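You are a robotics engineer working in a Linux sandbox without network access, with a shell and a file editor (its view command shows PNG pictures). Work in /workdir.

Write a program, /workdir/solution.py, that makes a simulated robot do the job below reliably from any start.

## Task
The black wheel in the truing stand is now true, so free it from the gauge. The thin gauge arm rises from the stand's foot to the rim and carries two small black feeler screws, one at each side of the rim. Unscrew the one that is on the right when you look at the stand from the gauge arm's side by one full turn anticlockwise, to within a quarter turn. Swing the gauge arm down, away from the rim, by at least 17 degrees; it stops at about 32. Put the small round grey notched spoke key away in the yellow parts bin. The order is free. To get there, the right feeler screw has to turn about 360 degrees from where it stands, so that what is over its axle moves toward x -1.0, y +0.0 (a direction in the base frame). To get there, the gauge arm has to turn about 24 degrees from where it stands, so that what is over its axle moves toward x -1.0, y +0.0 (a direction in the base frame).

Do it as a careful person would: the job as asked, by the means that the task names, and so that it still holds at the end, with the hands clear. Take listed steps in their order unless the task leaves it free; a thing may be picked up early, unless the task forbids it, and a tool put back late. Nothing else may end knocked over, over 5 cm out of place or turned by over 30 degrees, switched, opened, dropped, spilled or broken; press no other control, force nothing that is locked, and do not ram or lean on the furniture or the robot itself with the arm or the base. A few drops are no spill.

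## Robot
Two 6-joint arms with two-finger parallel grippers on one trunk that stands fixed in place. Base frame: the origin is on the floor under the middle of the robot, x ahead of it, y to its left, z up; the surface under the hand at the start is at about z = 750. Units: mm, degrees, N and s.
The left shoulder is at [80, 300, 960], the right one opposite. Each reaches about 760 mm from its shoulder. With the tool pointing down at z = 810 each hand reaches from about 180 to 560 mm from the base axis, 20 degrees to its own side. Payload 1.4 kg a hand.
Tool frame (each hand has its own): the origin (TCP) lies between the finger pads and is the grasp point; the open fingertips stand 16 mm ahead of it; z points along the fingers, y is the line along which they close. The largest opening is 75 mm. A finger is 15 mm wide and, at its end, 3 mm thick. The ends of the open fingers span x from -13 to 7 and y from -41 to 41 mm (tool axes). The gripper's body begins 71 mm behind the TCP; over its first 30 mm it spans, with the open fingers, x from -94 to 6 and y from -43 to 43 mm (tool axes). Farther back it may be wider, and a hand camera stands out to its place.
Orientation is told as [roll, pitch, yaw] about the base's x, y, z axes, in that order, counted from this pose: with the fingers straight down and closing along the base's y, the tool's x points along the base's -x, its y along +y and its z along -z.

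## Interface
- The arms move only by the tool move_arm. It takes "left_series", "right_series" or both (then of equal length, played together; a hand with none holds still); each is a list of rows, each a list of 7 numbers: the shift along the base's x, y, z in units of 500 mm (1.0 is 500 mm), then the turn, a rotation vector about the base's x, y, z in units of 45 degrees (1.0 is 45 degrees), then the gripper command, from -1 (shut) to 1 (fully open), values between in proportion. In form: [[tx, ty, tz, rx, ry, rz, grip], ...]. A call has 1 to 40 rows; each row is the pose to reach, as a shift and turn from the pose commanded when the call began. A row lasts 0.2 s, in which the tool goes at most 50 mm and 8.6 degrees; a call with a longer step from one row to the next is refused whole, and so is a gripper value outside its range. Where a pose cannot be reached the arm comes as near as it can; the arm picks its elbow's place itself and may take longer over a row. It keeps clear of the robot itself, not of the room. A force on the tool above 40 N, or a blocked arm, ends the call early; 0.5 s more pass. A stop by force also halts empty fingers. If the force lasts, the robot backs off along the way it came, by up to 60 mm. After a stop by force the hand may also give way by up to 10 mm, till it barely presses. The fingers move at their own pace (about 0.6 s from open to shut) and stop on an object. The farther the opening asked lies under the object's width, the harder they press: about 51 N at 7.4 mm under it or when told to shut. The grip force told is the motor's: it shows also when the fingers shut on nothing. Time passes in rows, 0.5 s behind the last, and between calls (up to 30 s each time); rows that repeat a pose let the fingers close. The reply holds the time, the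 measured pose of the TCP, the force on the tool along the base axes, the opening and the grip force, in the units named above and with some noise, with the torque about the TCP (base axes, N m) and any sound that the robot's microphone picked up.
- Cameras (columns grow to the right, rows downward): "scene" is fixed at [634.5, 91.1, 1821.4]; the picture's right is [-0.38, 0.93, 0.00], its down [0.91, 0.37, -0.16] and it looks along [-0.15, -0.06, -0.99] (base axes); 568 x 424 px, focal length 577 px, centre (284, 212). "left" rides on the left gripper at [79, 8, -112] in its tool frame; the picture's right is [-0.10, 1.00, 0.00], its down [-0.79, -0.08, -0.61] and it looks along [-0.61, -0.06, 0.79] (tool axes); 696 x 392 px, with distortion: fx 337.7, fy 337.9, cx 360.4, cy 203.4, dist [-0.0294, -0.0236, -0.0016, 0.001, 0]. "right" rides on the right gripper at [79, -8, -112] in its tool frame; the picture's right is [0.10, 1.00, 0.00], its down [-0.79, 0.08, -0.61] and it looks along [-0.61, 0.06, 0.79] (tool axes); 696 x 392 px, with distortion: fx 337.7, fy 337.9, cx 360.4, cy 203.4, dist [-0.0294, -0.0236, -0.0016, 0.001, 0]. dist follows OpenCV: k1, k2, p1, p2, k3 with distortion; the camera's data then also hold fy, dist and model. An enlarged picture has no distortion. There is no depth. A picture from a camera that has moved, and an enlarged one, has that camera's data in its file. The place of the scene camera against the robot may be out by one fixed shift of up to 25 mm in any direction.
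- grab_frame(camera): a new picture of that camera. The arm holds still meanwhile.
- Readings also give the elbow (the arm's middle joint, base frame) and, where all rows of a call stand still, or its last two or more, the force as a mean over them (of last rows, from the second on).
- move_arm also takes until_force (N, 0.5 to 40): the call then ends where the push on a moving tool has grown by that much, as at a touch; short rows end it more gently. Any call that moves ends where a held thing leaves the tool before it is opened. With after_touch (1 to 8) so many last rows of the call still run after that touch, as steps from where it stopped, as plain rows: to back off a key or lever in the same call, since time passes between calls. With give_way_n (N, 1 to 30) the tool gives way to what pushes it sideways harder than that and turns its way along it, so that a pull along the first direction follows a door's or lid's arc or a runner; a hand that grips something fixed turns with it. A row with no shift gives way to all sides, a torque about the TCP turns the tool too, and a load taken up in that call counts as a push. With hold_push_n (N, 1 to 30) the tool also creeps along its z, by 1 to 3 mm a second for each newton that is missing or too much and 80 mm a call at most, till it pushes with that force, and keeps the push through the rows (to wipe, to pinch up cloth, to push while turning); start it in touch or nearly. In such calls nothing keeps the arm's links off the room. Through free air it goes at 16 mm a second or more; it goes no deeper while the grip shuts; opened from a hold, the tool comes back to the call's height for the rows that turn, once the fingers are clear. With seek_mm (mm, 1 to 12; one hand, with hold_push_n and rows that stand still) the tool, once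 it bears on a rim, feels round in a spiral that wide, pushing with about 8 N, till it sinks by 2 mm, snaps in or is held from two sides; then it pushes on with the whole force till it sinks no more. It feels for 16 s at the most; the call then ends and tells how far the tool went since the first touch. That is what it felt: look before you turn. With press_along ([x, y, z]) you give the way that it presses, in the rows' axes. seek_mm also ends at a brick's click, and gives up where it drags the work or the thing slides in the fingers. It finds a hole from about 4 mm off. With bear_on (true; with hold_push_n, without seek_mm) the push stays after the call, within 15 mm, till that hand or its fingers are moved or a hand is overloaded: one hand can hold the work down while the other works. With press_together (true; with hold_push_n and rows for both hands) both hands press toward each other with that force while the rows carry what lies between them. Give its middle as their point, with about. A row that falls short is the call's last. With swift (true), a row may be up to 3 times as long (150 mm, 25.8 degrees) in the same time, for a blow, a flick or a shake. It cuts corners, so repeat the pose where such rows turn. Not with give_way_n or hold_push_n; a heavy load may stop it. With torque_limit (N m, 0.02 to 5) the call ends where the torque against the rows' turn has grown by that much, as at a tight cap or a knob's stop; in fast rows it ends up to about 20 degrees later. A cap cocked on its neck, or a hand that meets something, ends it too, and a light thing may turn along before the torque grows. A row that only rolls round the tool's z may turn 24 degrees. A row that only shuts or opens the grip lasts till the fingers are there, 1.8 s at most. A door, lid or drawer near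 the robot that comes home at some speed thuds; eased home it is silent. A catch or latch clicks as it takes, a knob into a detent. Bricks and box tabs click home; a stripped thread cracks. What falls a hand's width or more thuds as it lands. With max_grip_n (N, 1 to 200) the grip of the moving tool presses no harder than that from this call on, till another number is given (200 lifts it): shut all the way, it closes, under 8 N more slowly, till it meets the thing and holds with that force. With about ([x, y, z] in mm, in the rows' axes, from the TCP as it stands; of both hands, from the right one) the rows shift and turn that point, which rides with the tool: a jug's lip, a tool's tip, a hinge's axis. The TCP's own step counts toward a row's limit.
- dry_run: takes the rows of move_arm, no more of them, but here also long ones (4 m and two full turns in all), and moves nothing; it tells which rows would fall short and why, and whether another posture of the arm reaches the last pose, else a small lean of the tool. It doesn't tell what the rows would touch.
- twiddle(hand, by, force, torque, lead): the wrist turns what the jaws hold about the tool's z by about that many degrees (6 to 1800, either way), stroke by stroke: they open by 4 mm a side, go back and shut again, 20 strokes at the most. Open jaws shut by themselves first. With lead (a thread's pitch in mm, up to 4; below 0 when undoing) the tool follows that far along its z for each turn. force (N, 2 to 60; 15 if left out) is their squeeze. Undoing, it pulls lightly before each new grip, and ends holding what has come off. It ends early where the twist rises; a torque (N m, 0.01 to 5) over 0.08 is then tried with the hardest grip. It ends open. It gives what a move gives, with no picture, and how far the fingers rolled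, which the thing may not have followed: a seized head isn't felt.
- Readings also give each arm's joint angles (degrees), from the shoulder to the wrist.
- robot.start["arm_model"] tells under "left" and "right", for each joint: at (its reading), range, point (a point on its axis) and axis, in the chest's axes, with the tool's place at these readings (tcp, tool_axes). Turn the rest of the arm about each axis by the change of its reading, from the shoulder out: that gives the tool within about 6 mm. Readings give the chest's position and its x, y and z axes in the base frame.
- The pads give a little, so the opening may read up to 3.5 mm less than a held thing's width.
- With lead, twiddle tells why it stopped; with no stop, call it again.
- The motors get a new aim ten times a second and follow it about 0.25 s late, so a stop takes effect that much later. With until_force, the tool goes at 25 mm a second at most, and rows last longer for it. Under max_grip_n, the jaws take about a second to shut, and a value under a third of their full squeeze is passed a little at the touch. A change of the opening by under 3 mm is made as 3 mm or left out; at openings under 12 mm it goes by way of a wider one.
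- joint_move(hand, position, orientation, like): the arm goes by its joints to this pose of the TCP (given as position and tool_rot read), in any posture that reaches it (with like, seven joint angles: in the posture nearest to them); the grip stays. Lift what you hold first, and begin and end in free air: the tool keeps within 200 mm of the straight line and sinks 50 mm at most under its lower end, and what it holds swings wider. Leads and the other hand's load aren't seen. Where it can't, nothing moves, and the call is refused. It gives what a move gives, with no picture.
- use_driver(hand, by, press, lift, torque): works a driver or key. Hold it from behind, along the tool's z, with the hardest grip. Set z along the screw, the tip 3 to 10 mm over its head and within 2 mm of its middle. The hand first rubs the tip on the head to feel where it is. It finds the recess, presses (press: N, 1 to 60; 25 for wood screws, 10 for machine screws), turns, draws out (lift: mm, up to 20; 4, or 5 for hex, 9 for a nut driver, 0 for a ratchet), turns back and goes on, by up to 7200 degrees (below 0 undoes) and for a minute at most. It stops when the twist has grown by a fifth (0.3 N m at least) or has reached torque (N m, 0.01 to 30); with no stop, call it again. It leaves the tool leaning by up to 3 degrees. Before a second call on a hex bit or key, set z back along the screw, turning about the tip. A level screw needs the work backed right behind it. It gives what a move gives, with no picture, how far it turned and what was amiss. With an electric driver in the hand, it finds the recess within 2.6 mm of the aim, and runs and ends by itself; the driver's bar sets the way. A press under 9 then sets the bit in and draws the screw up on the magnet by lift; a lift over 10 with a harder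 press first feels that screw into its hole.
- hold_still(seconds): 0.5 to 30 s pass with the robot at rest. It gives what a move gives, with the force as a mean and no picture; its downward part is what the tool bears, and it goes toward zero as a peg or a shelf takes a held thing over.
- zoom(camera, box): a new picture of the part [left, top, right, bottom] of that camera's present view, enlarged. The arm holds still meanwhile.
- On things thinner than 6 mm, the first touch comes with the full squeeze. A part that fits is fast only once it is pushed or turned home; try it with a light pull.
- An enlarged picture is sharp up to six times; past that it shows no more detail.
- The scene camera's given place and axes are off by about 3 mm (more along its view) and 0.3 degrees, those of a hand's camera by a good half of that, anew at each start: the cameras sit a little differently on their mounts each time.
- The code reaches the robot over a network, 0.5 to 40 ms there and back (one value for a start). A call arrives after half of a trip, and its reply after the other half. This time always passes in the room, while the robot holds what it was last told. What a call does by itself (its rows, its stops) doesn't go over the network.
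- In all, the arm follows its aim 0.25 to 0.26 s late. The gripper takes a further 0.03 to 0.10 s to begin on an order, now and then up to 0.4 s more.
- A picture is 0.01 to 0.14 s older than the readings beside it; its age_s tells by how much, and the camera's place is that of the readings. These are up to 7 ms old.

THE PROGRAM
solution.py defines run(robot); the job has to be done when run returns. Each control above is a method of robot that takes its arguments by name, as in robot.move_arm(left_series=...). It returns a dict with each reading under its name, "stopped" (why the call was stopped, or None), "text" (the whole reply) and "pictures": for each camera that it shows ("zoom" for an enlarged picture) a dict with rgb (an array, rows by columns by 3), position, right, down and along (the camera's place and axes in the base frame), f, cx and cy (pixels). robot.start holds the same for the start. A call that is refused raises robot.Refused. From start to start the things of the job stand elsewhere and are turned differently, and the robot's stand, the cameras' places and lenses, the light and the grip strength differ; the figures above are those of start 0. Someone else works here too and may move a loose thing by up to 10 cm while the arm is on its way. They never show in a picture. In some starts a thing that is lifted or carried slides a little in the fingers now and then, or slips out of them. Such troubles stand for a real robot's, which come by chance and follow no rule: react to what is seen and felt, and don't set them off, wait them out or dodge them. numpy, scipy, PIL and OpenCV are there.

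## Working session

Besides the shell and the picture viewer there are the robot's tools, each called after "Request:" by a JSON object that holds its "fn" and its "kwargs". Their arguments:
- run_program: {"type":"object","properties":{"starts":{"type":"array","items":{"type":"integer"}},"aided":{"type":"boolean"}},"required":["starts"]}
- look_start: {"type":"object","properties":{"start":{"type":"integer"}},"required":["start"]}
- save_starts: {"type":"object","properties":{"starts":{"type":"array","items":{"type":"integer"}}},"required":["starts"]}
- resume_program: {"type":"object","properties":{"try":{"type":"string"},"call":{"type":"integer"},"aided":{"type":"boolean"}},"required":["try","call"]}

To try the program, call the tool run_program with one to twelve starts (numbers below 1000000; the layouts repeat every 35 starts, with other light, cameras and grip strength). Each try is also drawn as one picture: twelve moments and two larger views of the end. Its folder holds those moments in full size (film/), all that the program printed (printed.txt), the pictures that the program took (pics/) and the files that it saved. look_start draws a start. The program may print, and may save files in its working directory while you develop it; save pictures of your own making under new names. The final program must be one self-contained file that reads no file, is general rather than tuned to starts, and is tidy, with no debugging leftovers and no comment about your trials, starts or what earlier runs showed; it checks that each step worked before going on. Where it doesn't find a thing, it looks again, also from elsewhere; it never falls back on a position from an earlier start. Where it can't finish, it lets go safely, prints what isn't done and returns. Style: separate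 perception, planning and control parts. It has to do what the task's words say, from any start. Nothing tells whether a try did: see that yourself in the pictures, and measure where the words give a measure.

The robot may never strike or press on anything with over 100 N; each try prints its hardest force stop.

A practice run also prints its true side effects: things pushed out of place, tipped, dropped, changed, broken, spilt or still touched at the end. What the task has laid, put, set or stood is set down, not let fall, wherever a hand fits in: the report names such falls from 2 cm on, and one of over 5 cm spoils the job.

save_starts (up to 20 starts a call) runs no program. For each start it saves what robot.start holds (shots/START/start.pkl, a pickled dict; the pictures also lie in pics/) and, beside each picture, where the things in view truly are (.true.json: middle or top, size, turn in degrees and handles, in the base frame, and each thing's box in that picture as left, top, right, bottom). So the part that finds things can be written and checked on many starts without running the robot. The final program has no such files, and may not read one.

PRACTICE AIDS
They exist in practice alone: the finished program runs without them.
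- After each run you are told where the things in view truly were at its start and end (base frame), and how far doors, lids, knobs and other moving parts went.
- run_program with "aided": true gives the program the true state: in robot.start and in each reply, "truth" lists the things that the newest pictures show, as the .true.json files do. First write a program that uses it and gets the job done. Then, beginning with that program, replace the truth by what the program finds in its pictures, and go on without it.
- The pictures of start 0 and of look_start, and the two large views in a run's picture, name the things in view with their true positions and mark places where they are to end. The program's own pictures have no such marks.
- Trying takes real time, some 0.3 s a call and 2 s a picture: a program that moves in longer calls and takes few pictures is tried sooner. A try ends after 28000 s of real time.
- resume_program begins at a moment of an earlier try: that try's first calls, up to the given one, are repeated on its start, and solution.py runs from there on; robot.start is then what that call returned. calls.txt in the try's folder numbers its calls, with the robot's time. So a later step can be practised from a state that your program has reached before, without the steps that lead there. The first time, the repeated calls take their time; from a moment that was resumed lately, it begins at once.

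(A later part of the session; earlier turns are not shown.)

```bash
cd /workdir; ls; ls dev; wc -l dev/p*.py; cat runs/013_start2/log.txt | head -150
```

```text
dev
pics
runs
shots
solution.py
start0
a.txt
b.txt
ba.pkl
ba.py
ba2.py
build.sh
cases.pkl
dbg.py
devlib.py
e1.py
e2.py
e3.py
e4.py
e5.py
e6.py
edit.py
geo.py
geo2.py
geo3.py
geo4.py
handv.py
kin0.py
lib0.py
m_scene_0.png
m_scene_18.png
m_scene_27.png
m_scene_9.png
mk_cases.py
mont.py
old
p0_head.py
p1_models.py
p2_vision.py
p3_planning.py
p4_control.py
p5_job.py
reach.py
show.py
summ.py
t.png
t2.png
t_adv.py
t_bin0.py
t_bin1.py
t_bin2.py
t_bin3.py
t_bin4.py
t_bin5.py
t_cue.py
t_feas.py
t_find.py
t_plan.py
t_rect.py
t_st2.py
t_st3.py
t_st4.py
t_st5.py
t_stand.py
t_tr.py
t_z.py
tile.py
util.py
vis0.py
  152 dev/p0_head.py
  204 dev/p1_models.py
  414 dev/p2_vision.py
  246 dev/p3_planning.py
  145 dev/p4_control.py
  282 dev/p5_job.py
 1443 total
   0 left cam err [-1.6  2.6 -0.1]
   0    l t2 5 at [ 184.6  620.3 1014.9] miss [ 2.8  1.7 -3.6] 0.8 w 75.0 F [-0.9 -1.7 -0.5]
   0 right cam err [1.4 0.1 0.9]
   0    r t5 5 at [ 394.3 -302.8 1003.3] miss [-2.5 -0.4 -1.2] 0.3 w 75.0 F [-4.6 -0.2 -3. ]
   2 #3 stand 0.00 knob [ 646.3  543.8 1022.9] d [-4.3  9.9  3. ] rot [ 0.3  0.5 -0.1] swing -0.0 backed 0.00
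   3 #4 stand 0.82 knob [ 538.2  386.1 1019.8] d [-18.4 -14.5  -0.1] rot [ -0.2  -0.5 -11.1] swing 0.0 backed -0.06
   3 #7 bin 0.995 [233.3 590.  748.9] yaw -50.6 d [-2.5  6.6 -1.1] rot [  0.3   0.1 179.4]
   4 #9 key 0.21 [659.5 666.6 749.5] d [-0.5 -1.4 -0.5] rot [0. 0. 0.]
   4 #10 key 0.21 [928.6 669.  749.8] d [-1.4  1.  -0.2] rot [-0.  0. -0.]
   4 #11 key 0.12 [813.9 231.8 749.1] d [-0.1 -0.2 -0.9] rot [-0.  0.  0.]
   4 #12 key 0.17 [879.6 382.1 750.2] d [1.6 0.1 0.2] rot [-0.  0. -0.]
   4 #14 key 0.16 [660.  666.8 749.9] d [-0.  -1.2 -0.1] rot [0. 0. 0.]
   4 #15 key 0.24 [810.7 228.9 750.2] d [-1.3 -1.1  0.2] rot [ 0. -0.  0.]
   4 #16 key 0.22 [928.3 668.8 749.6] d [-1.7  0.8 -0.4] rot [-0.  0. -0.]
   4 #17 key 0.16 [879.8 382.2 750.2] d [1.8 0.2 0.2] rot [-0.  0. -0.]
   4    l t16 20 at [ 292.2  165.7 1045. ] miss [-1.6  0.7  5. ] 0.8 w 75.0 F [ 1.4 -0.9  0.5]
   5    l t18 7 at [ 327.5  346.4 1036.3] miss [ 1.6 -0.5 -3.7] 1.0 w 75.0 F [-1.9 -0.8 -1.4]
   5 #20 key 0.17 [340.1 667.  751. ] d [ 0.1 -1.   1. ] rot [ 0.5  1.7 -0. ]
   5 #21 key 0.25 [324.8 621.6 752.7] d [ 0.8 -2.4  2.7] rot [ 0.7 -0.6 -0. ]
   5 #22 key 0.29 [966.8 329.1 749.3] d [-1.2  1.1 -0.7] rot [ 0.3  0.1 -0. ]
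   5    l t21 7 at [ 234.8  505.5 1043.1] miss [ 1.2 -1.3  3.1] 0.8 w 75.0 F [1.9 2.4 2.1]
   6 #24 key 0.25 [262.4 639.1 751.1] d [ 0.4 -0.9  1.1] rot [ 0.1 -0.2  0. ]
   6 #25 key 0.08 [795.7 274.  749.5] d [-0.3 -0.  -0.5] rot [-0.8  0.9  0. ]
   6    l t25 14 at [ 291.5  163.8 1042.4] miss [-2.3 -1.2  2.4] 0.3 w 75.0 F [ 1.7 -0.8  2.2]
   7 #27 key 0.60 [919.1 496.5 749.2] d [-0.9 -1.5 -0.8] rot [ 0.4 -1.  -0. ]
   7    l t31 21 at [  61.5  570.7 1037.7] miss [ 1.5  0.7 -2.3] 0.7 w 75.0 F [ 0.8 -3.5 -1.7]
   7 opening 56.0 -> 56.0 0.1
   7 NO PLAN
   7 EXC attempt Trouble("the hand can't reach there")
   7 #29 bin 0.993 [233.5 592.4 746. ] yaw -50.7 d [-2.3  9.  -4. ] rot [  0.1  -0.1 179.3]
   8 #31 key 0.17 [660.  667.  750.2] d [ 0.  -1.   0.2] rot [ 0.  0. -0.]
   8 #32 key 0.24 [810.8 228.9 750.1] d [-1.2 -1.1  0.1] rot [-0. -0.  0.]
   8 #33 key 0.19 [928.5 668.9 749.8] d [-1.5  0.9 -0.2] rot [-0.  0. -0.]
   8 #34 key 0.16 [876.  382.4 749.8] d [-0.   0.4 -0.2] rot [-0. -0. -0.]
   9 #36 key 0.22 [659.2 666.3 749.5] d [-0.8 -1.7 -0.5] rot [0. 0. 0.]
   9 #37 key 0.18 [928.5 668.9 749.8] d [-1.5  0.9 -0.2] rot [-0. -0. -0.]
   9 #38 key 0.24 [810.7 228.9 750.3] d [-1.3 -1.1  0.3] rot [ 0. -0.  0.]
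   9 #39 key 0.13 [879.5 382.1 750.2] d [1.5 0.1 0.2] rot [-0. -0. -0.]
   9    l t40 20 at [ 294.1  165.4 1042.6] miss [0.3 0.4 2.6] 0.9 w 56.0 F [-0.3  0.6 -1.5]
   9 #41 key 0.30 [863.1 243.2 752.3] d [-2.9 -0.8  2.3] rot [-0.3 -4.4 -0. ]
   9 #42 key 0.09 [788.2 222.2 750.2] d [0.2 0.2 0.2] rot [-0.2 -0.3  0. ]
   9    l t42 7 at [ 324.9  345.  1035.7] miss [-1.  -1.9 -4.3] 1.2 w 56.0 F [-1.6 -1.7 -1.4]
  10 #44 key 0.18 [340.7 667.9 750.6] d [ 0.7 -0.1  0.6] rot [ 1.1  0.9 -0. ]
  10 #45 key 0.25 [322.2 655.1 749.6] d [ 0.2  1.1 -0.4] rot [ 0.9 -0.2 -0. ]
  10 #46 key 0.24 [324.7 622.  752.6] d [ 0.7 -2.   2.6] rot [ 0.8 -0.5  0. ]
  10 #47 key 0.10 [802.5 512.1 749.6] d [ 0.5  0.1 -0.4] rot [-0.5  0.1  0. ]
  10    l t45 7 at [ 235.4  508.3 1041.5] miss [1.8 1.5 1.5] 0.9 w 56.0 F [2.2 1.  0.8]
  10 #49 key 0.25 [261.7 639.8 750.4] d [-0.3 -0.2  0.4] rot [ 0.2 -0.3  0. ]
  10 #50 key 0.08 [795.3 273.8 749. ] d [ 1.3 -0.2 -1. ] rot [-0.7  2.   0. ]
  10 #51 key 0.25 [982.8 601.3 749.6] d [ 0.8 -0.7 -0.4] rot [-1.2  0.8  0. ]
  10 #52 key 0.21 [956.2 616.1 749.4] d [ 0.2  0.1 -0.6] rot [-1.8  1.6 -0. ]
  10    l t50 14 at [ 293.4  165.2 1042.2] miss [-0.4  0.2  2.2] 0.7 w 56.0 F [ 2.2 -0.5  2.2]
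  11    l t52 7 at [ 327.5  346.6 1036.9] miss [ 1.6 -0.3 -3.1] 0.8 w 56.0 F [ 1.4 -1.2  2.1]
  11 #55 key 0.35 [881.7 665.8 749.1] d [-0.3 -0.2 -0.9] rot [-0.7  1.7  0. ]
  11    l t55 7 at [ 233.2  505.7 1045.7] miss [-0.4 -1.1  5.7] 0.9 w 56.0 F [1.6 1.  0.2]
  12 #57 key 0.12 [764.2 668.6 749.5] d [ 0.2  0.6 -0.5] rot [ 0.  -0.3 -0. ]
  12    l t58 8 at [  59.7  569.8 1038.1] miss [-0.3 -0.2 -1.9] 0.6 w 56.0 F [ 1.2 -3.5 -2.7]
  12    r t63 20 at [ 292.8 -165.6 1040.1] miss [-1.  -0.6  0.1] 0.4 w 75.0 F [2.1 1.4 1.7]
  13    r t66 7 at [ 322.3 -348.2 1038.6] miss [-3.6 -1.3 -1.4] 0.9 w 75.0 F [-5.   1.8 -3.8]
  13 #60 key 0.30 [833.5 222.9 750.3] d [-2.5 -1.1  0.3] rot [-0.2 -1.9  0. ]
  13 #61 key 0.00 [998. 476. 750.] d [0. 0. 0.] rot [0. 0. 0.]
  13 #62 key 0.00 [962. 426. 750.] d [0. 0. 0.] rot [0. 0. 0.]
  13    r t68 7 at [ 231.8 -509.2 1037.4] miss [-1.8 -2.4 -2.6] 0.3 w 75.0 F [ 1.2 -2.1  2.2]
  14    r t73 14 at [ 291.5 -165.5 1042.9] miss [-2.3 -0.5  2.9] 0.4 w 75.0 F [2.3 1.1 2.7]
  14    r t75 7 at [ 325.4 -346.6 1036.3] miss [-0.5  0.3 -3.7] 0.9 w 75.0 F [-0.2 -0.1 -1.4]
  15 #66 key 0.35 [997.3 388.8 749.7] d [-0.7  0.8 -0.3] rot [-0.5  2.3 -0. ]
  15 #67 key 0.00 [918. 344. 750.] d [0. 0. 0.] rot [0. 0. 0.]
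  15 #68 key 0.20 [811.  173.5 750.6] d [-1.  -0.5  0.6] rot [-1.1 -1.5 -0. ]
  15    r t78 7 at [ 231.9 -505.5 1042.6] miss [-1.7  1.3  2.6] 0.8 w 75.0 F [ 0.   3.5 -3.3]
  15    r t81 8 at [  60.6 -569.6 1039.9] miss [ 0.6  0.4 -0.1] 0.5 w 75.0 F [-0.5  2.7 -2.4]
  15 EXC attempt Trouble('the spoke key is nowhere to be seen')
  16 #71 bin 0.992 [233.6 592.3 746.1] yaw -50.7 d [-2.3  9.  -3.9] rot [  0.1  -0.1 179.3]
  17 #73 key 0.23 [659.3 666.4 749.6] d [-0.7 -1.6 -0.4] rot [0. 0. 0.]
  17 #74 key 0.16 [876.2 382.5 749.9] d [ 0.2  0.5 -0.1] rot [-0. -0. -0.]
  17 #75 key 0.20 [928.4 668.8 749.7] d [-1.6  0.8 -0.3] rot [-0.  0. -0.]
  17 #76 key 0.11 [813.  232.3 749.4] d [-1.   0.3 -0.6] rot [-0.  0. -0.]
  17 #78 key 0.21 [658.9 666.2 749.6] d [-1.1 -1.8 -0.4] rot [0. 0. 0.]
  17 #79 key 0.24 [810.8 228.8 750.1] d [-1.2 -1.2  0.1] rot [-0. -0.  0.]
  17 #80 key 0.19 [928.6 669.2 749.8] d [-1.4  1.2 -0.2] rot [-0. -0. -0.]
  17 #81 key 0.13 [879.5 382.1 750.3] d [1.5 0.1 0.3] rot [-0. -0. -0.]
  17    l t89 21 at [ 293.1  164.  1043.1] miss [-0.7 -1.   3.1] 0.4 w 56.0 F [ 3.  -1.1  2.9]
  18 #83 key 0.35 [862.9 243.3 751.9] d [-1.1  1.3  1.9] rot [-1.4 -4.3  0. ]
  18    l t91 7 at [ 326.4  348.3 1037.9] miss [ 0.5  1.4 -2.1] 0.8 w 56.0 F [-0.2 -0.4  0. ]
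  18 #85 key 0.20 [342.8 666.3 749.4] d [ 0.8  0.3 -0.6] rot [ 0.3 -0.5 -0. ]
  18 #86 key 0.25 [321.4 650.5 752.9] d [-0.6 -1.5  2.9] rot [ 1.2 -0.8  0. ]
  18 #87 key 0.26 [325.3 621.4 750.2] d [ 1.3 -0.6  0.2] rot [-0.9 -0.1  0. ]
  18 #88 key 0.15 [998.  543.9 749.7] d [ 0.  -0.1 -0.3] rot [-1.   0.1  0. ]
  18    l t94 7 at [ 234.3  505.8 1040.2] miss [ 0.7 -1.   0.2] 0.4 w 56.0 F [2.1 1.2 1.8]
  19 #90 key 0.09 [795.3 273.8 749. ] d [ 1.3 -0.2 -1. ] rot [-0.5  2.   0. ]
  19 #91 key 0.18 [476.8 648.6 748. ] d [ 0.8  0.6 -2. ] rot [-0.7  1.6 -0. ]
  19 #92 key 0.07 [864.9 572.7 749.3] d [-1.1 -1.3 -0.7] rot [ 0.1 -0.3 -0. ]
  19 #93 key 0.24 [261.5 639.1 751.7] d [-0.5 -0.9  1.7] rot [-0.1 -0.6  0. ]
  19    l t98 14 at [ 292.8  167.5 1044. ] miss [-1.   2.5  4. ] 0.8 w 56.0 F [ 2.6 -0.7  3.1]
  20 #95 key 0.11 [796.4 209.1 749.9] d [ 0.4  1.1 -0.1] rot [ 0.2  0.4 -0. ]
  20    l t101 7 at [ 325.9  349.4 1036.2] miss [ 0.   2.5 -3.8] 0.8 w 56.0 F [ 0.8 -0.3  1.4]
  20    l t104 7 at [ 232.2  508.  1044.2] miss [-1.4  1.2  4.2] 1.1 w 56.0 F [ 1.2 -0.3  1.8]
  21 #98 key 0.11 [766.3 667.9 749. ] d [ 0.3 -0.1 -1. ] rot [-0.8  0.2  0. ]
  21    l t107 8 at [  60.6  570.4 1038. ] miss [ 0.6  0.4 -2. ] 0.4 w 56.0 F [ 0.8 -3.1 -2.3]
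  21    r t112 20 at [ 293.5 -162.5 1041.3] miss [-0.3  2.5  1.3] 0.7 w 75.0 F [-0.8 -0.1 -0.8]
  21    r t115 7 at [ 327.1 -347.8 1036.8] miss [ 1.2 -0.9 -3.2] 1.1 w 75.0 F [-0.7  1.4 -1.5]
  22 #101 key 0.32 [998.4 411.  749.9] d [ 0.4 -1.  -0.1] rot [-0.1 -0.6  0. ]
  22 #102 key 0.30 [836.3 222.7 749.4] d [-1.7  0.7 -0.6] rot [-0.6 -1.1 -0. ]
  22 #103 key 0.36 [935.2 337.9 749.9] d [-0.8 -0.1 -0.1] rot [ 0.9 -0.3  0. ]
  22    r t118 7 at [ 230.5 -505.5 1040.1] miss [-3.1  1.3  0.1] 0.5 w 75.0 F [ 0.5 -1.   0.2]
  23    r t122 14 at [ 292.1 -163.2 1040.6] miss [-1.7  1.8  0.6] 0.4 w 75.0 F [ 1.6 -0.5  1.8]
  23    r t124 7 at [ 324.9 -346.7 1036. ] miss [-1.   0.2 -4. ] 1.0 w 75.0 F [-1.3  1.9 -2.9]
  24 #107 key 0.20 [815.5 173.1 749.3] d [ 1.5  1.1 -0.7] rot [-2.  1. -0.]
  24    r t127 7 at [ 235.8 -506.1 1042. ] miss [2.2 0.7 2. ] 1.1 w 75.0 F [ 0.4  1.1 -0.1]
  24    r t130 8 at [  61.3 -569.  1037.8] miss [ 1.3  1.  -2.2] 0.5 w 75.0 F [ 0.   2.5 -2.5]
  24 EXC attempt Trouble('the spoke key is nowhere to be seen')
  25 #110 bin 0.994 [233.6 592.2 746.2] yaw -50.7 d [-2.3  8.9 -3.8] rot [  0.1  -0.  179.3]
  25 #112 key 0.22 [659.4 666.6 749.8] d [-0.6 -1.4 -0.2] rot [0. 0. 0.]
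  25 #113 key 0.14 [813.9 232.5 749.2] d [-0.1  0.5 -0.8] rot [-0.  0.  0.]
  26 #114 key 0.19 [928.6 669.2 749.7] d [-1.4  1.2 -0.3] rot [-0.  0. -0.]
  26 #115 key 0.14 [879.4 382.1 750.3] d [1.4 0.1 0.3] rot [-0. -0. -0.]
  26 #117 key 0.21 [659.6 666.7 749.8] d [-0.4 -1.3 -0.2] rot [0. 0. 0.]
  26 #118 key 0.21 [810.7 228.9 750.4] d [-1.3 -1.1  0.4] rot [ 0. -0.  0.]
  26 #119 key 0.16 [876.3 382.4 749.9] d [ 0.3  0.4 -0.1] rot [-0. -0. -0.]
  26 #120 key 0.20 [928.6 669.1 750. ] d [-1.4  1.1 -0. ] rot [-0. -0. -0.]
  26    l t138 20 at [ 294.9  164.6 1042.9] miss [ 1.1 -0.4  2.9] 1.0 w 56.0 F [-0.2  0.7 -0.9]
  27 #122 key 0.27 [866.5 244.5 751. ] d [-1.5  0.5  1. ] rot [-1.2 -2.9  0. ]
  27 #123 key 0.09 [787.6 220.  750.9] d [-0.4 -0.   0.9] rot [ 0.7 -0.5 -0. ]
  27    l t140 7 at [ 326.7  343.9 1038.8] miss [ 0.8 -3.  -1.2] 1.0 w 56.0 F [ 0.7 -0.7  1.7]
  27 #125 key 0.21 [340.  665.  751.7] d [-0.  -1.   1.7] rot [ 1.7 -0.5 -0. ]
  27 #126 key 0.32 [964.  329.5 749. ] d [-0.   1.5 -1. ] rot [-0.1  1.4  0. ]
  27    l t143 7 at [ 233.8  506.  1039.8] miss [ 0.2 -0.8 -0.2] 0.9 w 56.0 F [ 0.8 -0.7 -0.9]
  28 #128 key 0.25 [261.6 639.4 751.4] d [-0.4 -0.6  1.4] rot [ 0.2 -0.5  0. ]
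  28 #129 key 0.09 [794.  274.2 749.7] d [-0.   0.2 -0.3] rot [-0.3  1.3  0. ]
  28    l t147 14 at [ 294.   166.7 1042.6] miss [0.2 1.7 2.6] 1.0 w 56.0 F [ 1.9 -0.7  2.5]
  29 #131 key 0.37 [926.4 499.  751.1] d [0.4 1.  1.1] rot [-0.6 -0.3  0. ]
  29    l t150 7 at [ 326.8  348.7 1038.1] miss [ 0.9  1.8 -1.9] 0.8 w 56.0 F [ 2.9 -1.6  1.5]
  29    l t153 7 at [ 232.8  506.  1043.7] miss [-0.8 -0.8  3.7] 0.8 w 56.0 F [2.2 1.1 2.5]
  30 #134 key 0.10 [764.1 667.8 749.5] d [ 0.1 -0.2 -0.5] rot [-0.8  0.2 -0. ]
  30 #135 key 0.15 [982.8 321.7 748.9] d [-1.2 -0.3 -1.1] rot [ 0.4 -1.  -0. ]
  30    l t156 8 at [  56.6  569.3 1036.8] miss [-3.4 -0.7 -3.2] 0.9 w 56.0 F [ 1.9 -2.2 -0.5]
  30    r t161 20 at [ 295.8 -163.5 1037.9] miss [ 2.   1.5 -2.1] 0.8 w 75.0 F [-0.9 -1.3 -2.2]
  30 #137 key 0.25 [206.9 366.  749. ] d [-1.1  0.  -1. ] rot [ 0.5  0.8 -0. ]
  30    r t164 7 at [ 324.7 -348.3 1040.1] miss [-1.2 -1.4  0.1] 0.6 w 75.0 F [-1.8  0.7 -3. ]
  31 #139 key 0.24 [838.1 220.7 751. ] d [0.1 0.7 1. ] rot [ 0.3  0.5 -0. ]
  31    r t166 7 at [ 232.5 -505.7 1037.9] miss [-1.1  1.1 -2.1] 0.6 w 75.0 F [-1.4  1.2 -1.6]
  32    r t171 14 at [ 290.9 -164.4 1043.5] miss [-2.9  0.6  3.5] 0.4 w 75.0 F [ 1.2 -0.8  1. ]
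  32    r t173 7 at [ 326.4 -345.8 1038.4] miss [ 0.5  1.1 -1.6] 0.8 w 75.0 F [0.4 1.5 1.2]
  33 #143 key 0.21 [815.2 171.3 749.6] d [ 1.2  1.3 -0.4] rot [-3.1  1.5  0. ]
  33 #144 key 0.25 [952.2  21.7 750.5] d [-1.8 -0.3  0.5] rot [ 1.4 -2.1 -0. ]
  33    r t176 7 at [ 232.5 -506.6 1042. ] miss [-1.1  0.2  2. ] 0.6 w 75.0 F [0.  0.8 0.1]
  33    r t179 8 at [  62.9 -571.7 1038.7] miss [ 2.9 -1.7 -1.3] 0.4 w 75.0 F [0.6 0.9 0.3]
  33 EXC attempt Trouble('the spoke key is nowhere to be seen')
  34 #147 bin 0.992 [233.6 592.3 746. ] yaw -50.7 d [-2.3  9.  -4. ] rot [  0.1  -0.  179.3]
  34 #149 key 0.23 [659.7 666.7 749.6] d [-0.3 -1.3 -0.4] rot [0. 0. 0.]
  34 #150 key 0.24 [810.8 228.8 750.2] d [-1.2 -1.2  0.2] rot [ 0. -0.  0.]
```

```bash
cd /workdir/dev; cat p0_head.py p1_models.py
```

```text
"""Free a trued wheel from its gauge and put the spoke key away.

Parts: geometry helpers, models of the things, perception (outline fits in camera pictures),
planning (arm kinematics and clearances), control (compliant arm motion) and the job itself.
Units are mm and degrees, and everything is in the base frame unless it says otherwise.
"""
from collections import namedtuple
from contextlib import suppress
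from functools import cached_property, partial
from itertools import product
from operator import attrgetter

import cv2
import numpy as np
from scipy.ndimage import distance_transform_edt, map_coordinates, maximum_filter
from scipy.optimize import differential_evolution, least_squares
from scipy.spatial import cKDTree
from scipy.spatial.transform import Rotation


class Trouble(Exception):
    """A step could not be done."""


# ======================================================================================
# Geometry
# ======================================================================================

X, Y, Z = np.eye(3)
TOOL_DOWN = np.diag([-1.0, 1.0, -1.0])
RANDOM = np.random.default_rng(0)


def unit(v):
    return np.asarray(v, float) / np.linalg.norm(v)


def turn(axis, degrees=1.0):
    """Rotation matrix of the rotation vector axis * degrees; a stack of them for an array of angles."""
    return Rotation.from_rotvec(np.multiply.outer(degrees, axis), degrees=True).as_matrix()


def turn_vector(matrix):
    return Rotation.from_matrix(matrix).as_rotvec(degrees=True)


def heading(v):
    return np.degrees(np.arctan2(v[..., 1], v[..., 0]))


def evolve(merit, spread, scales, count):
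    """The vector of highest merit(candidates, scale), bred from random ones in rounds of finer and finer scale."""
    candidates = RANDOM.normal(size=(count, len(spread))) * spread
    for scale in scales:
        best = candidates[np.argsort(-merit(candidates, scale))[:count // 30]]
        a, b, c = best[RANDOM.integers(0, len(best), (3, count))]
        candidates = a + (b - c) * RANDOM.normal(size=(count, 1)) / 2
        candidates += RANDOM.normal(size=a.shape) * spread * scale / 60
        candidates[:len(best)] = best
    return candidates[0]


class Pose(namedtuple("Pose", "position axes")):
    """A rigid frame; the columns of axes are its x, y and z."""

    @classmethod
    def stack(cls, poses):
        return cls(*map(np.array, zip(*poses)))

    def to_base(self, points):
        return self.position + np.asarray(points, float) @ self.axes.T

    def to_local(self, points):
        return (np.asarray(points, float) - self.position) @ self.axes

    def shifted(self, shift):
        return Pose(self.position + shift, self.axes)

    def backed(self, distance):
        return self.shifted(-distance * self.axes[:, 2])

    def turned(self, centre, rotation):
        return Pose(centre + rotation @ (self.position - centre), rotation @ self.axes)

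    def toward(self, other, part):
        rotation = turn(turn_vector(other.axes @ self.axes.T), part)
        return Pose(self.position + part * (other.position - self.position), rotation @ self.axes)

    def gap(self, other):
        """Distance and angle to another pose."""
        return (np.linalg.norm(other.position - self.position),
                np.linalg.norm(turn_vector(other.axes @ self.axes.T)))


class Shape:
    """A body made of convex pieces, each given by its corners."""

    def __init__(self, pieces):
        ends = np.cumsum([len(piece) for piece in pieces])
        self.corners = np.vstack(pieces).astype(float)
        self.spans = list(zip(np.r_[0, ends[:-1]], ends))


class Solid:
    """The distance, up to FAR, from a body that is given by points which fill it."""

    FAR = 40.0

    def __init__(self, points, spacing):
        self.spacing, self.origin = spacing, points.min(axis=0) - self.FAR
        counts = np.ceil((np.ptp(points, axis=0) + 2 * self.FAR) / spacing).astype(int) + 1
        nodes = self.origin + spacing * np.moveaxis(np.indices(counts), 0, -1)
        self.field = np.minimum(cKDTree(points).query(nodes, distance_upper_bound=self.FAR)[0], self.FAR)

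    def distance(self, points):
        at = np.moveaxis(points - self.origin, -1, 0) / self.spacing
        return map_coordinates(self.field, at, order=1, cval=self.FAR)


def block(xs, ys, zs):
    return np.array(list(product(xs, ys, zs)), float)


def lattice(xs, ys, zs, spacing):
    """Points that fill a box."""
    return block(*(np.linspace(min(ends), max(ends), int(np.ceil(np.ptp(ends) / spacing)) + 1)
                   for ends in (xs, ys, zs)))


def lathe(profile, count=24):
    """Points of a (radius, y) profile swept round the y axis, as [angle, point, xyz]."""
    radius, y = np.array(profile, float).T
    angle = np.linspace(0, 2 * np.pi, count, endpoint=False)[:, None]
    return np.stack(np.broadcast_arrays(radius * np.cos(angle), y, radius * np.sin(angle)), axis=-1)


def round_piece(profile):
    return lathe(profile).reshape(-1, 3)


def ring_pieces(profile, count):
    sections = lathe(profile, count)
    return list(np.concatenate([sections, np.roll(sections, 1, axis=0)], axis=1))


def rod_piece(start, end, radius):
    along = unit(end - start)
    across = unit(np.cross(along, Y))
    circle = lathe([(radius, 0)], 12)[:, 0] @ np.array([across, along, np.cross(across, along)])
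    return np.vstack([start + circle, end + circle])


# ======================================================================================
# Models of the things
# ======================================================================================

TABLE_Z = 750.0

# The stand's frame: origin on the gauge arm's hinge, y along the hinge to the left, x toward the wheel's far side.
HINGE_HEIGHT = 89.0
STAND_LEAN = 2.9
SCREW_AXIS = np.array([-174.5, 0.0, 183.6])
WHEEL_CENTRE = np.array([18.0, 0.0, 260.0])
KNOB_OFFSET = 49.0
KNOB_DIAMETER = 22.0
KNOB_PROFILE = [(9.1, 44.7), (10.85, 46.5), (10.85, 51.6), (9.1, 53.4)]
BOSS_PROFILE = [(6.4, 30.3), (6.4, 37.6)]
STEM_PROFILE = [(2.7, 24.6), (2.7, 46.0)]
ROD_BENDS = {-1: np.array([[-174.5, -34.0, 183.6], [-176.9, -34.2, 142.7], [-67.5, -29.8, 13.2], [0.0, -27.3, 0.0]]),
             1: np.array([[-174.5, 34.0, 183.6], [-176.9, 34.2, 142.7], [-67.5, 54.5, 13.2], [0.0, 57.7, 0.0]])}
ROD_RADIUS = 2.3
RIM_PROFILE = np.array([(209.2, 16.1), (200.6, 13.9), (197.5, 10.9), (197.5, -1), (198.0, -1), (209.2, 14.1)])
RIM_RADIUS = 203.0

KEY_RADIUS, KEY_BORE, KEY_HEIGHT = 17.5, 11.3, 7.0

# The bin's frame: origin in the middle of its underside, y along it from the low front to the back.
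BIN_SIDE, BIN_END, BIN_TAPER = 74.5, 116.7, 0.035
BIN_FLOOR, BIN_FRONT_HEIGHT, BIN_HEIGHT = 4.0, 69.0, 125.0

FULL_OPENING, FINGERTIP = 75.0, 16.0
CAMERA_ON_TOOL = np.array([79.0, 0.0, -112.0])


def gauge_pieces(side):
    screw = [round_piece(profile) * [1, side, 1] + SCREW_AXIS for profile in (KNOB_PROFILE, BOSS_PROFILE, STEM_PROFILE)]
    return screw + [rod_piece(a, b, ROD_RADIUS) for a, b in zip(ROD_BENDS[side], ROD_BENDS[side][1:])]


def rim_pieces():
    return [piece + WHEEL_CENTRE for side in (-1, 1) for piece in ring_pieces(RIM_PROFILE * [1, side], 72)]


def hand_pieces(width, holding=False):
    """The fingers, the gripper's body and what it holds, in the tool frame."""
    def finger(side):
        sections = [block(xs, side * (width / 2 + np.array(ys)), [z])
                    for xs, ys, z in (((-6, 7), (0, 3), 16), ((-75, 7), (2, 31), -64))]
        return np.vstack(sections)
    reach = max(45, width / 2 + 31)
    held = [block((-20, 20), (-width / 2, width / 2), (2, 24))] if holding else []
    return [finger(-1), finger(1), block((-94, 7), (-reach, reach), (-100, -62))] + held


def hand_points(width):
    """Points on the hand with its wrist and camera, in the tool frame."""
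    fingers = [lattice((back, 6), [side * (width / 2 + 3 + depth / 4)], [FINGERTIP - depth], 12)
               for depth, back in zip(range(0, 91, 10), (-6, -14, -22, -31, -40, -49, -60, -75, -94, -94))
               for side in (-1, 1)]
    body = lattice((-94, 6), (-43, 43), (-104, -71), 12)
    body = body[np.isin(body[:, 0], (-94, 6)) | np.isin(body[:, 1], (-43, 43))]
    wrist = [lathe([(radius, z)], 14)[:, 0, [0, 2, 1]] - 44 * X
             for radius, zs in ((30, range(-150, -105, 15)), (45, range(-270, -150, 30))) for z in zs]
    stalk = lattice((-14, 75), (-13, 13), [-113], 13)
    camera = lattice((-10, 10), (-18, 18), (-20, 0), 12) @ turn(Y, 37) + CAMERA_ON_TOOL
    return np.vstack(fingers + wrist + [body, stalk, camera])


def gauge_solid():
    rods = [np.linspace(a, b, 25) for bends in ROD_BENDS.values() for a, b in zip(bends, bends[1:])]
    return Solid(np.vstack(rods + [lattice((-11, 11), (-54, 54), (-11, 11), 6) + SCREW_AXIS]), 6)


def stand_solid():
    wheel = lathe(list(product(range(30, 211, 12), (-16, 0, 16))), 130).reshape(-1, 3) + WHEEL_CENTRE
    uprights = lattice((-15, 50), (-180, 180), (60, 310), 12)
    board = lattice((-105, 180), (-35, 160), (-85, -62), 8)
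    return Solid(np.vstack([wheel, uprights, board]), 8)


def tapered(points):
    """Points of an upright bin, drawn in toward its floor."""
    shrink = 1 - BIN_TAPER * (1 - points[:, 2:] / BIN_HEIGHT)
    return np.hstack([points[:, :2] * shrink, points[:, 2:]])


class Stand(namedtuple("Stand", "pose swing backed", defaults=(0.0, 0.0))):
    """The truing stand: its gauge arm is swing degrees down from the rim, its right screw backed out by so many mm."""

    GAUGE = gauge_pieces(-1) + gauge_pieces(1)
    shape = Shape(GAUGE + rim_pieces())
    SCREW_PIECES = [0, 1, 2, 6, 7, 8]
    FRAME_SOLID, GAUGE_SOLID = stand_solid(), gauge_solid()

    @classmethod
    def upright(cls, screw_xy, yaw):
        axes = turn(Z, yaw) @ turn(X, STAND_LEAN)
        return cls(Pose(np.r_[screw_xy - (axes @ SCREW_AXIS)[:2], TABLE_Z + HINGE_HEIGHT], axes))

    @property
    def gauge(self):
        return Pose(self.pose.position, self.pose.axes @ turn(-Y, self.swing))

    @property
    def axis(self):
        return self.pose.axes[:, 1]

    @property
    def knob(self):
        """Middle of the right feeler screw's knob."""
        return self.gauge.to_base(SCREW_AXIS - (KNOB_OFFSET + self.backed) * Y)

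    anchor = knob

    def corners(self):
        split = self.shape.spans[len(self.GAUGE)][0]
        gauge = self.shape.corners[:split].copy()
        gauge[:self.shape.spans[0][1], 1] -= self.backed
        return np.vstack([self.gauge.to_base(gauge), self.pose.to_base(self.shape.corners[split:])])

    def swing_between(self, first, second):
        """By how much the gauge arm swings down when a point of it goes from one place to another."""
        x, _, z = self.pose.to_local([first, second]).T
        return float(np.degrees(np.diff(np.arctan2(-x, z)))[0])

    def distance(self, points):
        return np.minimum(self.FRAME_SOLID.distance(self.pose.to_local(points)),
                          self.GAUGE_SOLID.distance(self.gauge.to_local(points)))

    def adjusted(self, change):
        """The stand shifted and turned about the knob; the last two entries add to swing and backed."""
        pose = self.pose.turned(self.pose.position, turn(self.axis, change[6]))
        pose = pose.turned(self.knob, turn(change[3:6])).shifted(change[:3])
        return Stand(pose, self.swing + change[6], self.backed + change[7])


class Loose(namedtuple("Loose", "pose contents", defaults=(np.zeros((0, 3)),))):
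    """A rigid thing whose frame has its origin in the middle of its underside; contents are points in that frame."""

    @classmethod
    def at(cls, xy, yaw=0.0, z=TABLE_Z):
        return cls(Pose(np.r_[xy[:2], z], turn(Z, yaw)))

    @property
    def anchor(self):
        return self.pose.position

    @property
    def yaw(self):
        return heading(self.pose.axes[:, 0])

    def corners(self):
        return self.pose.to_base(self.shape.corners)

    def adjusted(self, change):
        return self._replace(pose=self.pose.turned(self.anchor, turn(change[3:6])).shifted(change[:3]))


class Key(Loose):
    """The spoke key. Its shape is its top face alone, as its bright sides mirror whatever it lies on."""

    FLOOR = 0.0
    shape = Shape([piece[:, [0, 2, 1]] for piece in
                   ring_pieces([(KEY_BORE, KEY_HEIGHT), (KEY_RADIUS, KEY_HEIGHT)], 48)])


class Fingertips(Loose):
    """The ends of the fully open fingers; the frame is the tool's."""

    TIP = np.vstack([block((-5.5, 5.5), (37.9, 40.5), [16]), block([-26.6], (37.5, 40.5), [-10]),
                     block([6.1], (37.5, 44.6), [-10])])
    ROOTS = block((5, 7), (-70, 70), (-60, -4))
    shape = Shape([TIP, TIP * [1, -1, 1]])


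class BinMouth(Loose):
    """A funnel from the bin's rim to the middle of its floor; from above, its outline is that of the bin's inside."""

    RIM = np.array([[-BIN_SIDE, -BIN_END, BIN_FRONT_HEIGHT], [-BIN_SIDE, -BIN_END, BIN_HEIGHT],
                    [-BIN_SIDE, BIN_END, BIN_HEIGHT], [BIN_SIDE, BIN_END, BIN_HEIGHT],
                    [BIN_SIDE, -BIN_END, BIN_HEIGHT], [BIN_SIDE, -BIN_END, BIN_FRONT_HEIGHT]])
    shape = Shape([np.vstack([tapered(edge), np.zeros(3)]) for edge in (RIM[:3], RIM[2:4], RIM[3:], RIM[[0, 5]])])


class Bin(Loose):
    FLOOR = BIN_FLOOR
    TUB = (-BIN_SIDE, BIN_SIDE), (-BIN_END, BIN_END), (0, BIN_FRONT_HEIGHT)
    FRONT = (-BIN_SIDE, BIN_SIDE), (-BIN_END, 5 - BIN_END), (0, BIN_FRONT_HEIGHT)
    LIP = (-BIN_SIDE, BIN_SIDE), (BIN_END - 13, BIN_END), (BIN_HEIGHT - 15, BIN_HEIGHT)
    HIGH_WALLS = [((side * BIN_SIDE, side * (BIN_SIDE - thickness)), ys, (0, BIN_HEIGHT)) for side in (-1, 1)
                  for thickness, ys in ((3, (-BIN_END, BIN_END)), (10, (-BIN_END, 3 - BIN_END)))]
    HIGH_WALLS.append(((-BIN_SIDE, BIN_SIDE), (BIN_END - 3, BIN_END), (0, BIN_HEIGHT)))
    shape = Shape([tapered(block(*box)) for box in [TUB] + HIGH_WALLS])
    SOLID = Solid(tapered(np.vstack([lattice(*box, 3) for box in HIGH_WALLS + [FRONT, LIP]])), 3)

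    def distance(self, points):
        return self.SOLID.distance(self.pose.to_local(points))

    def reversed(self):
        return Bin(Pose(self.anchor, self.pose.axes @ turn(Z, 180)), self.contents * [-1, -1, 1])

    def encloses(self, points):
        x, y, _ = self.pose.to_local(points).T
        return (np.abs(x) < BIN_SIDE - 8) & (np.abs(y) < BIN_END - 12)
```

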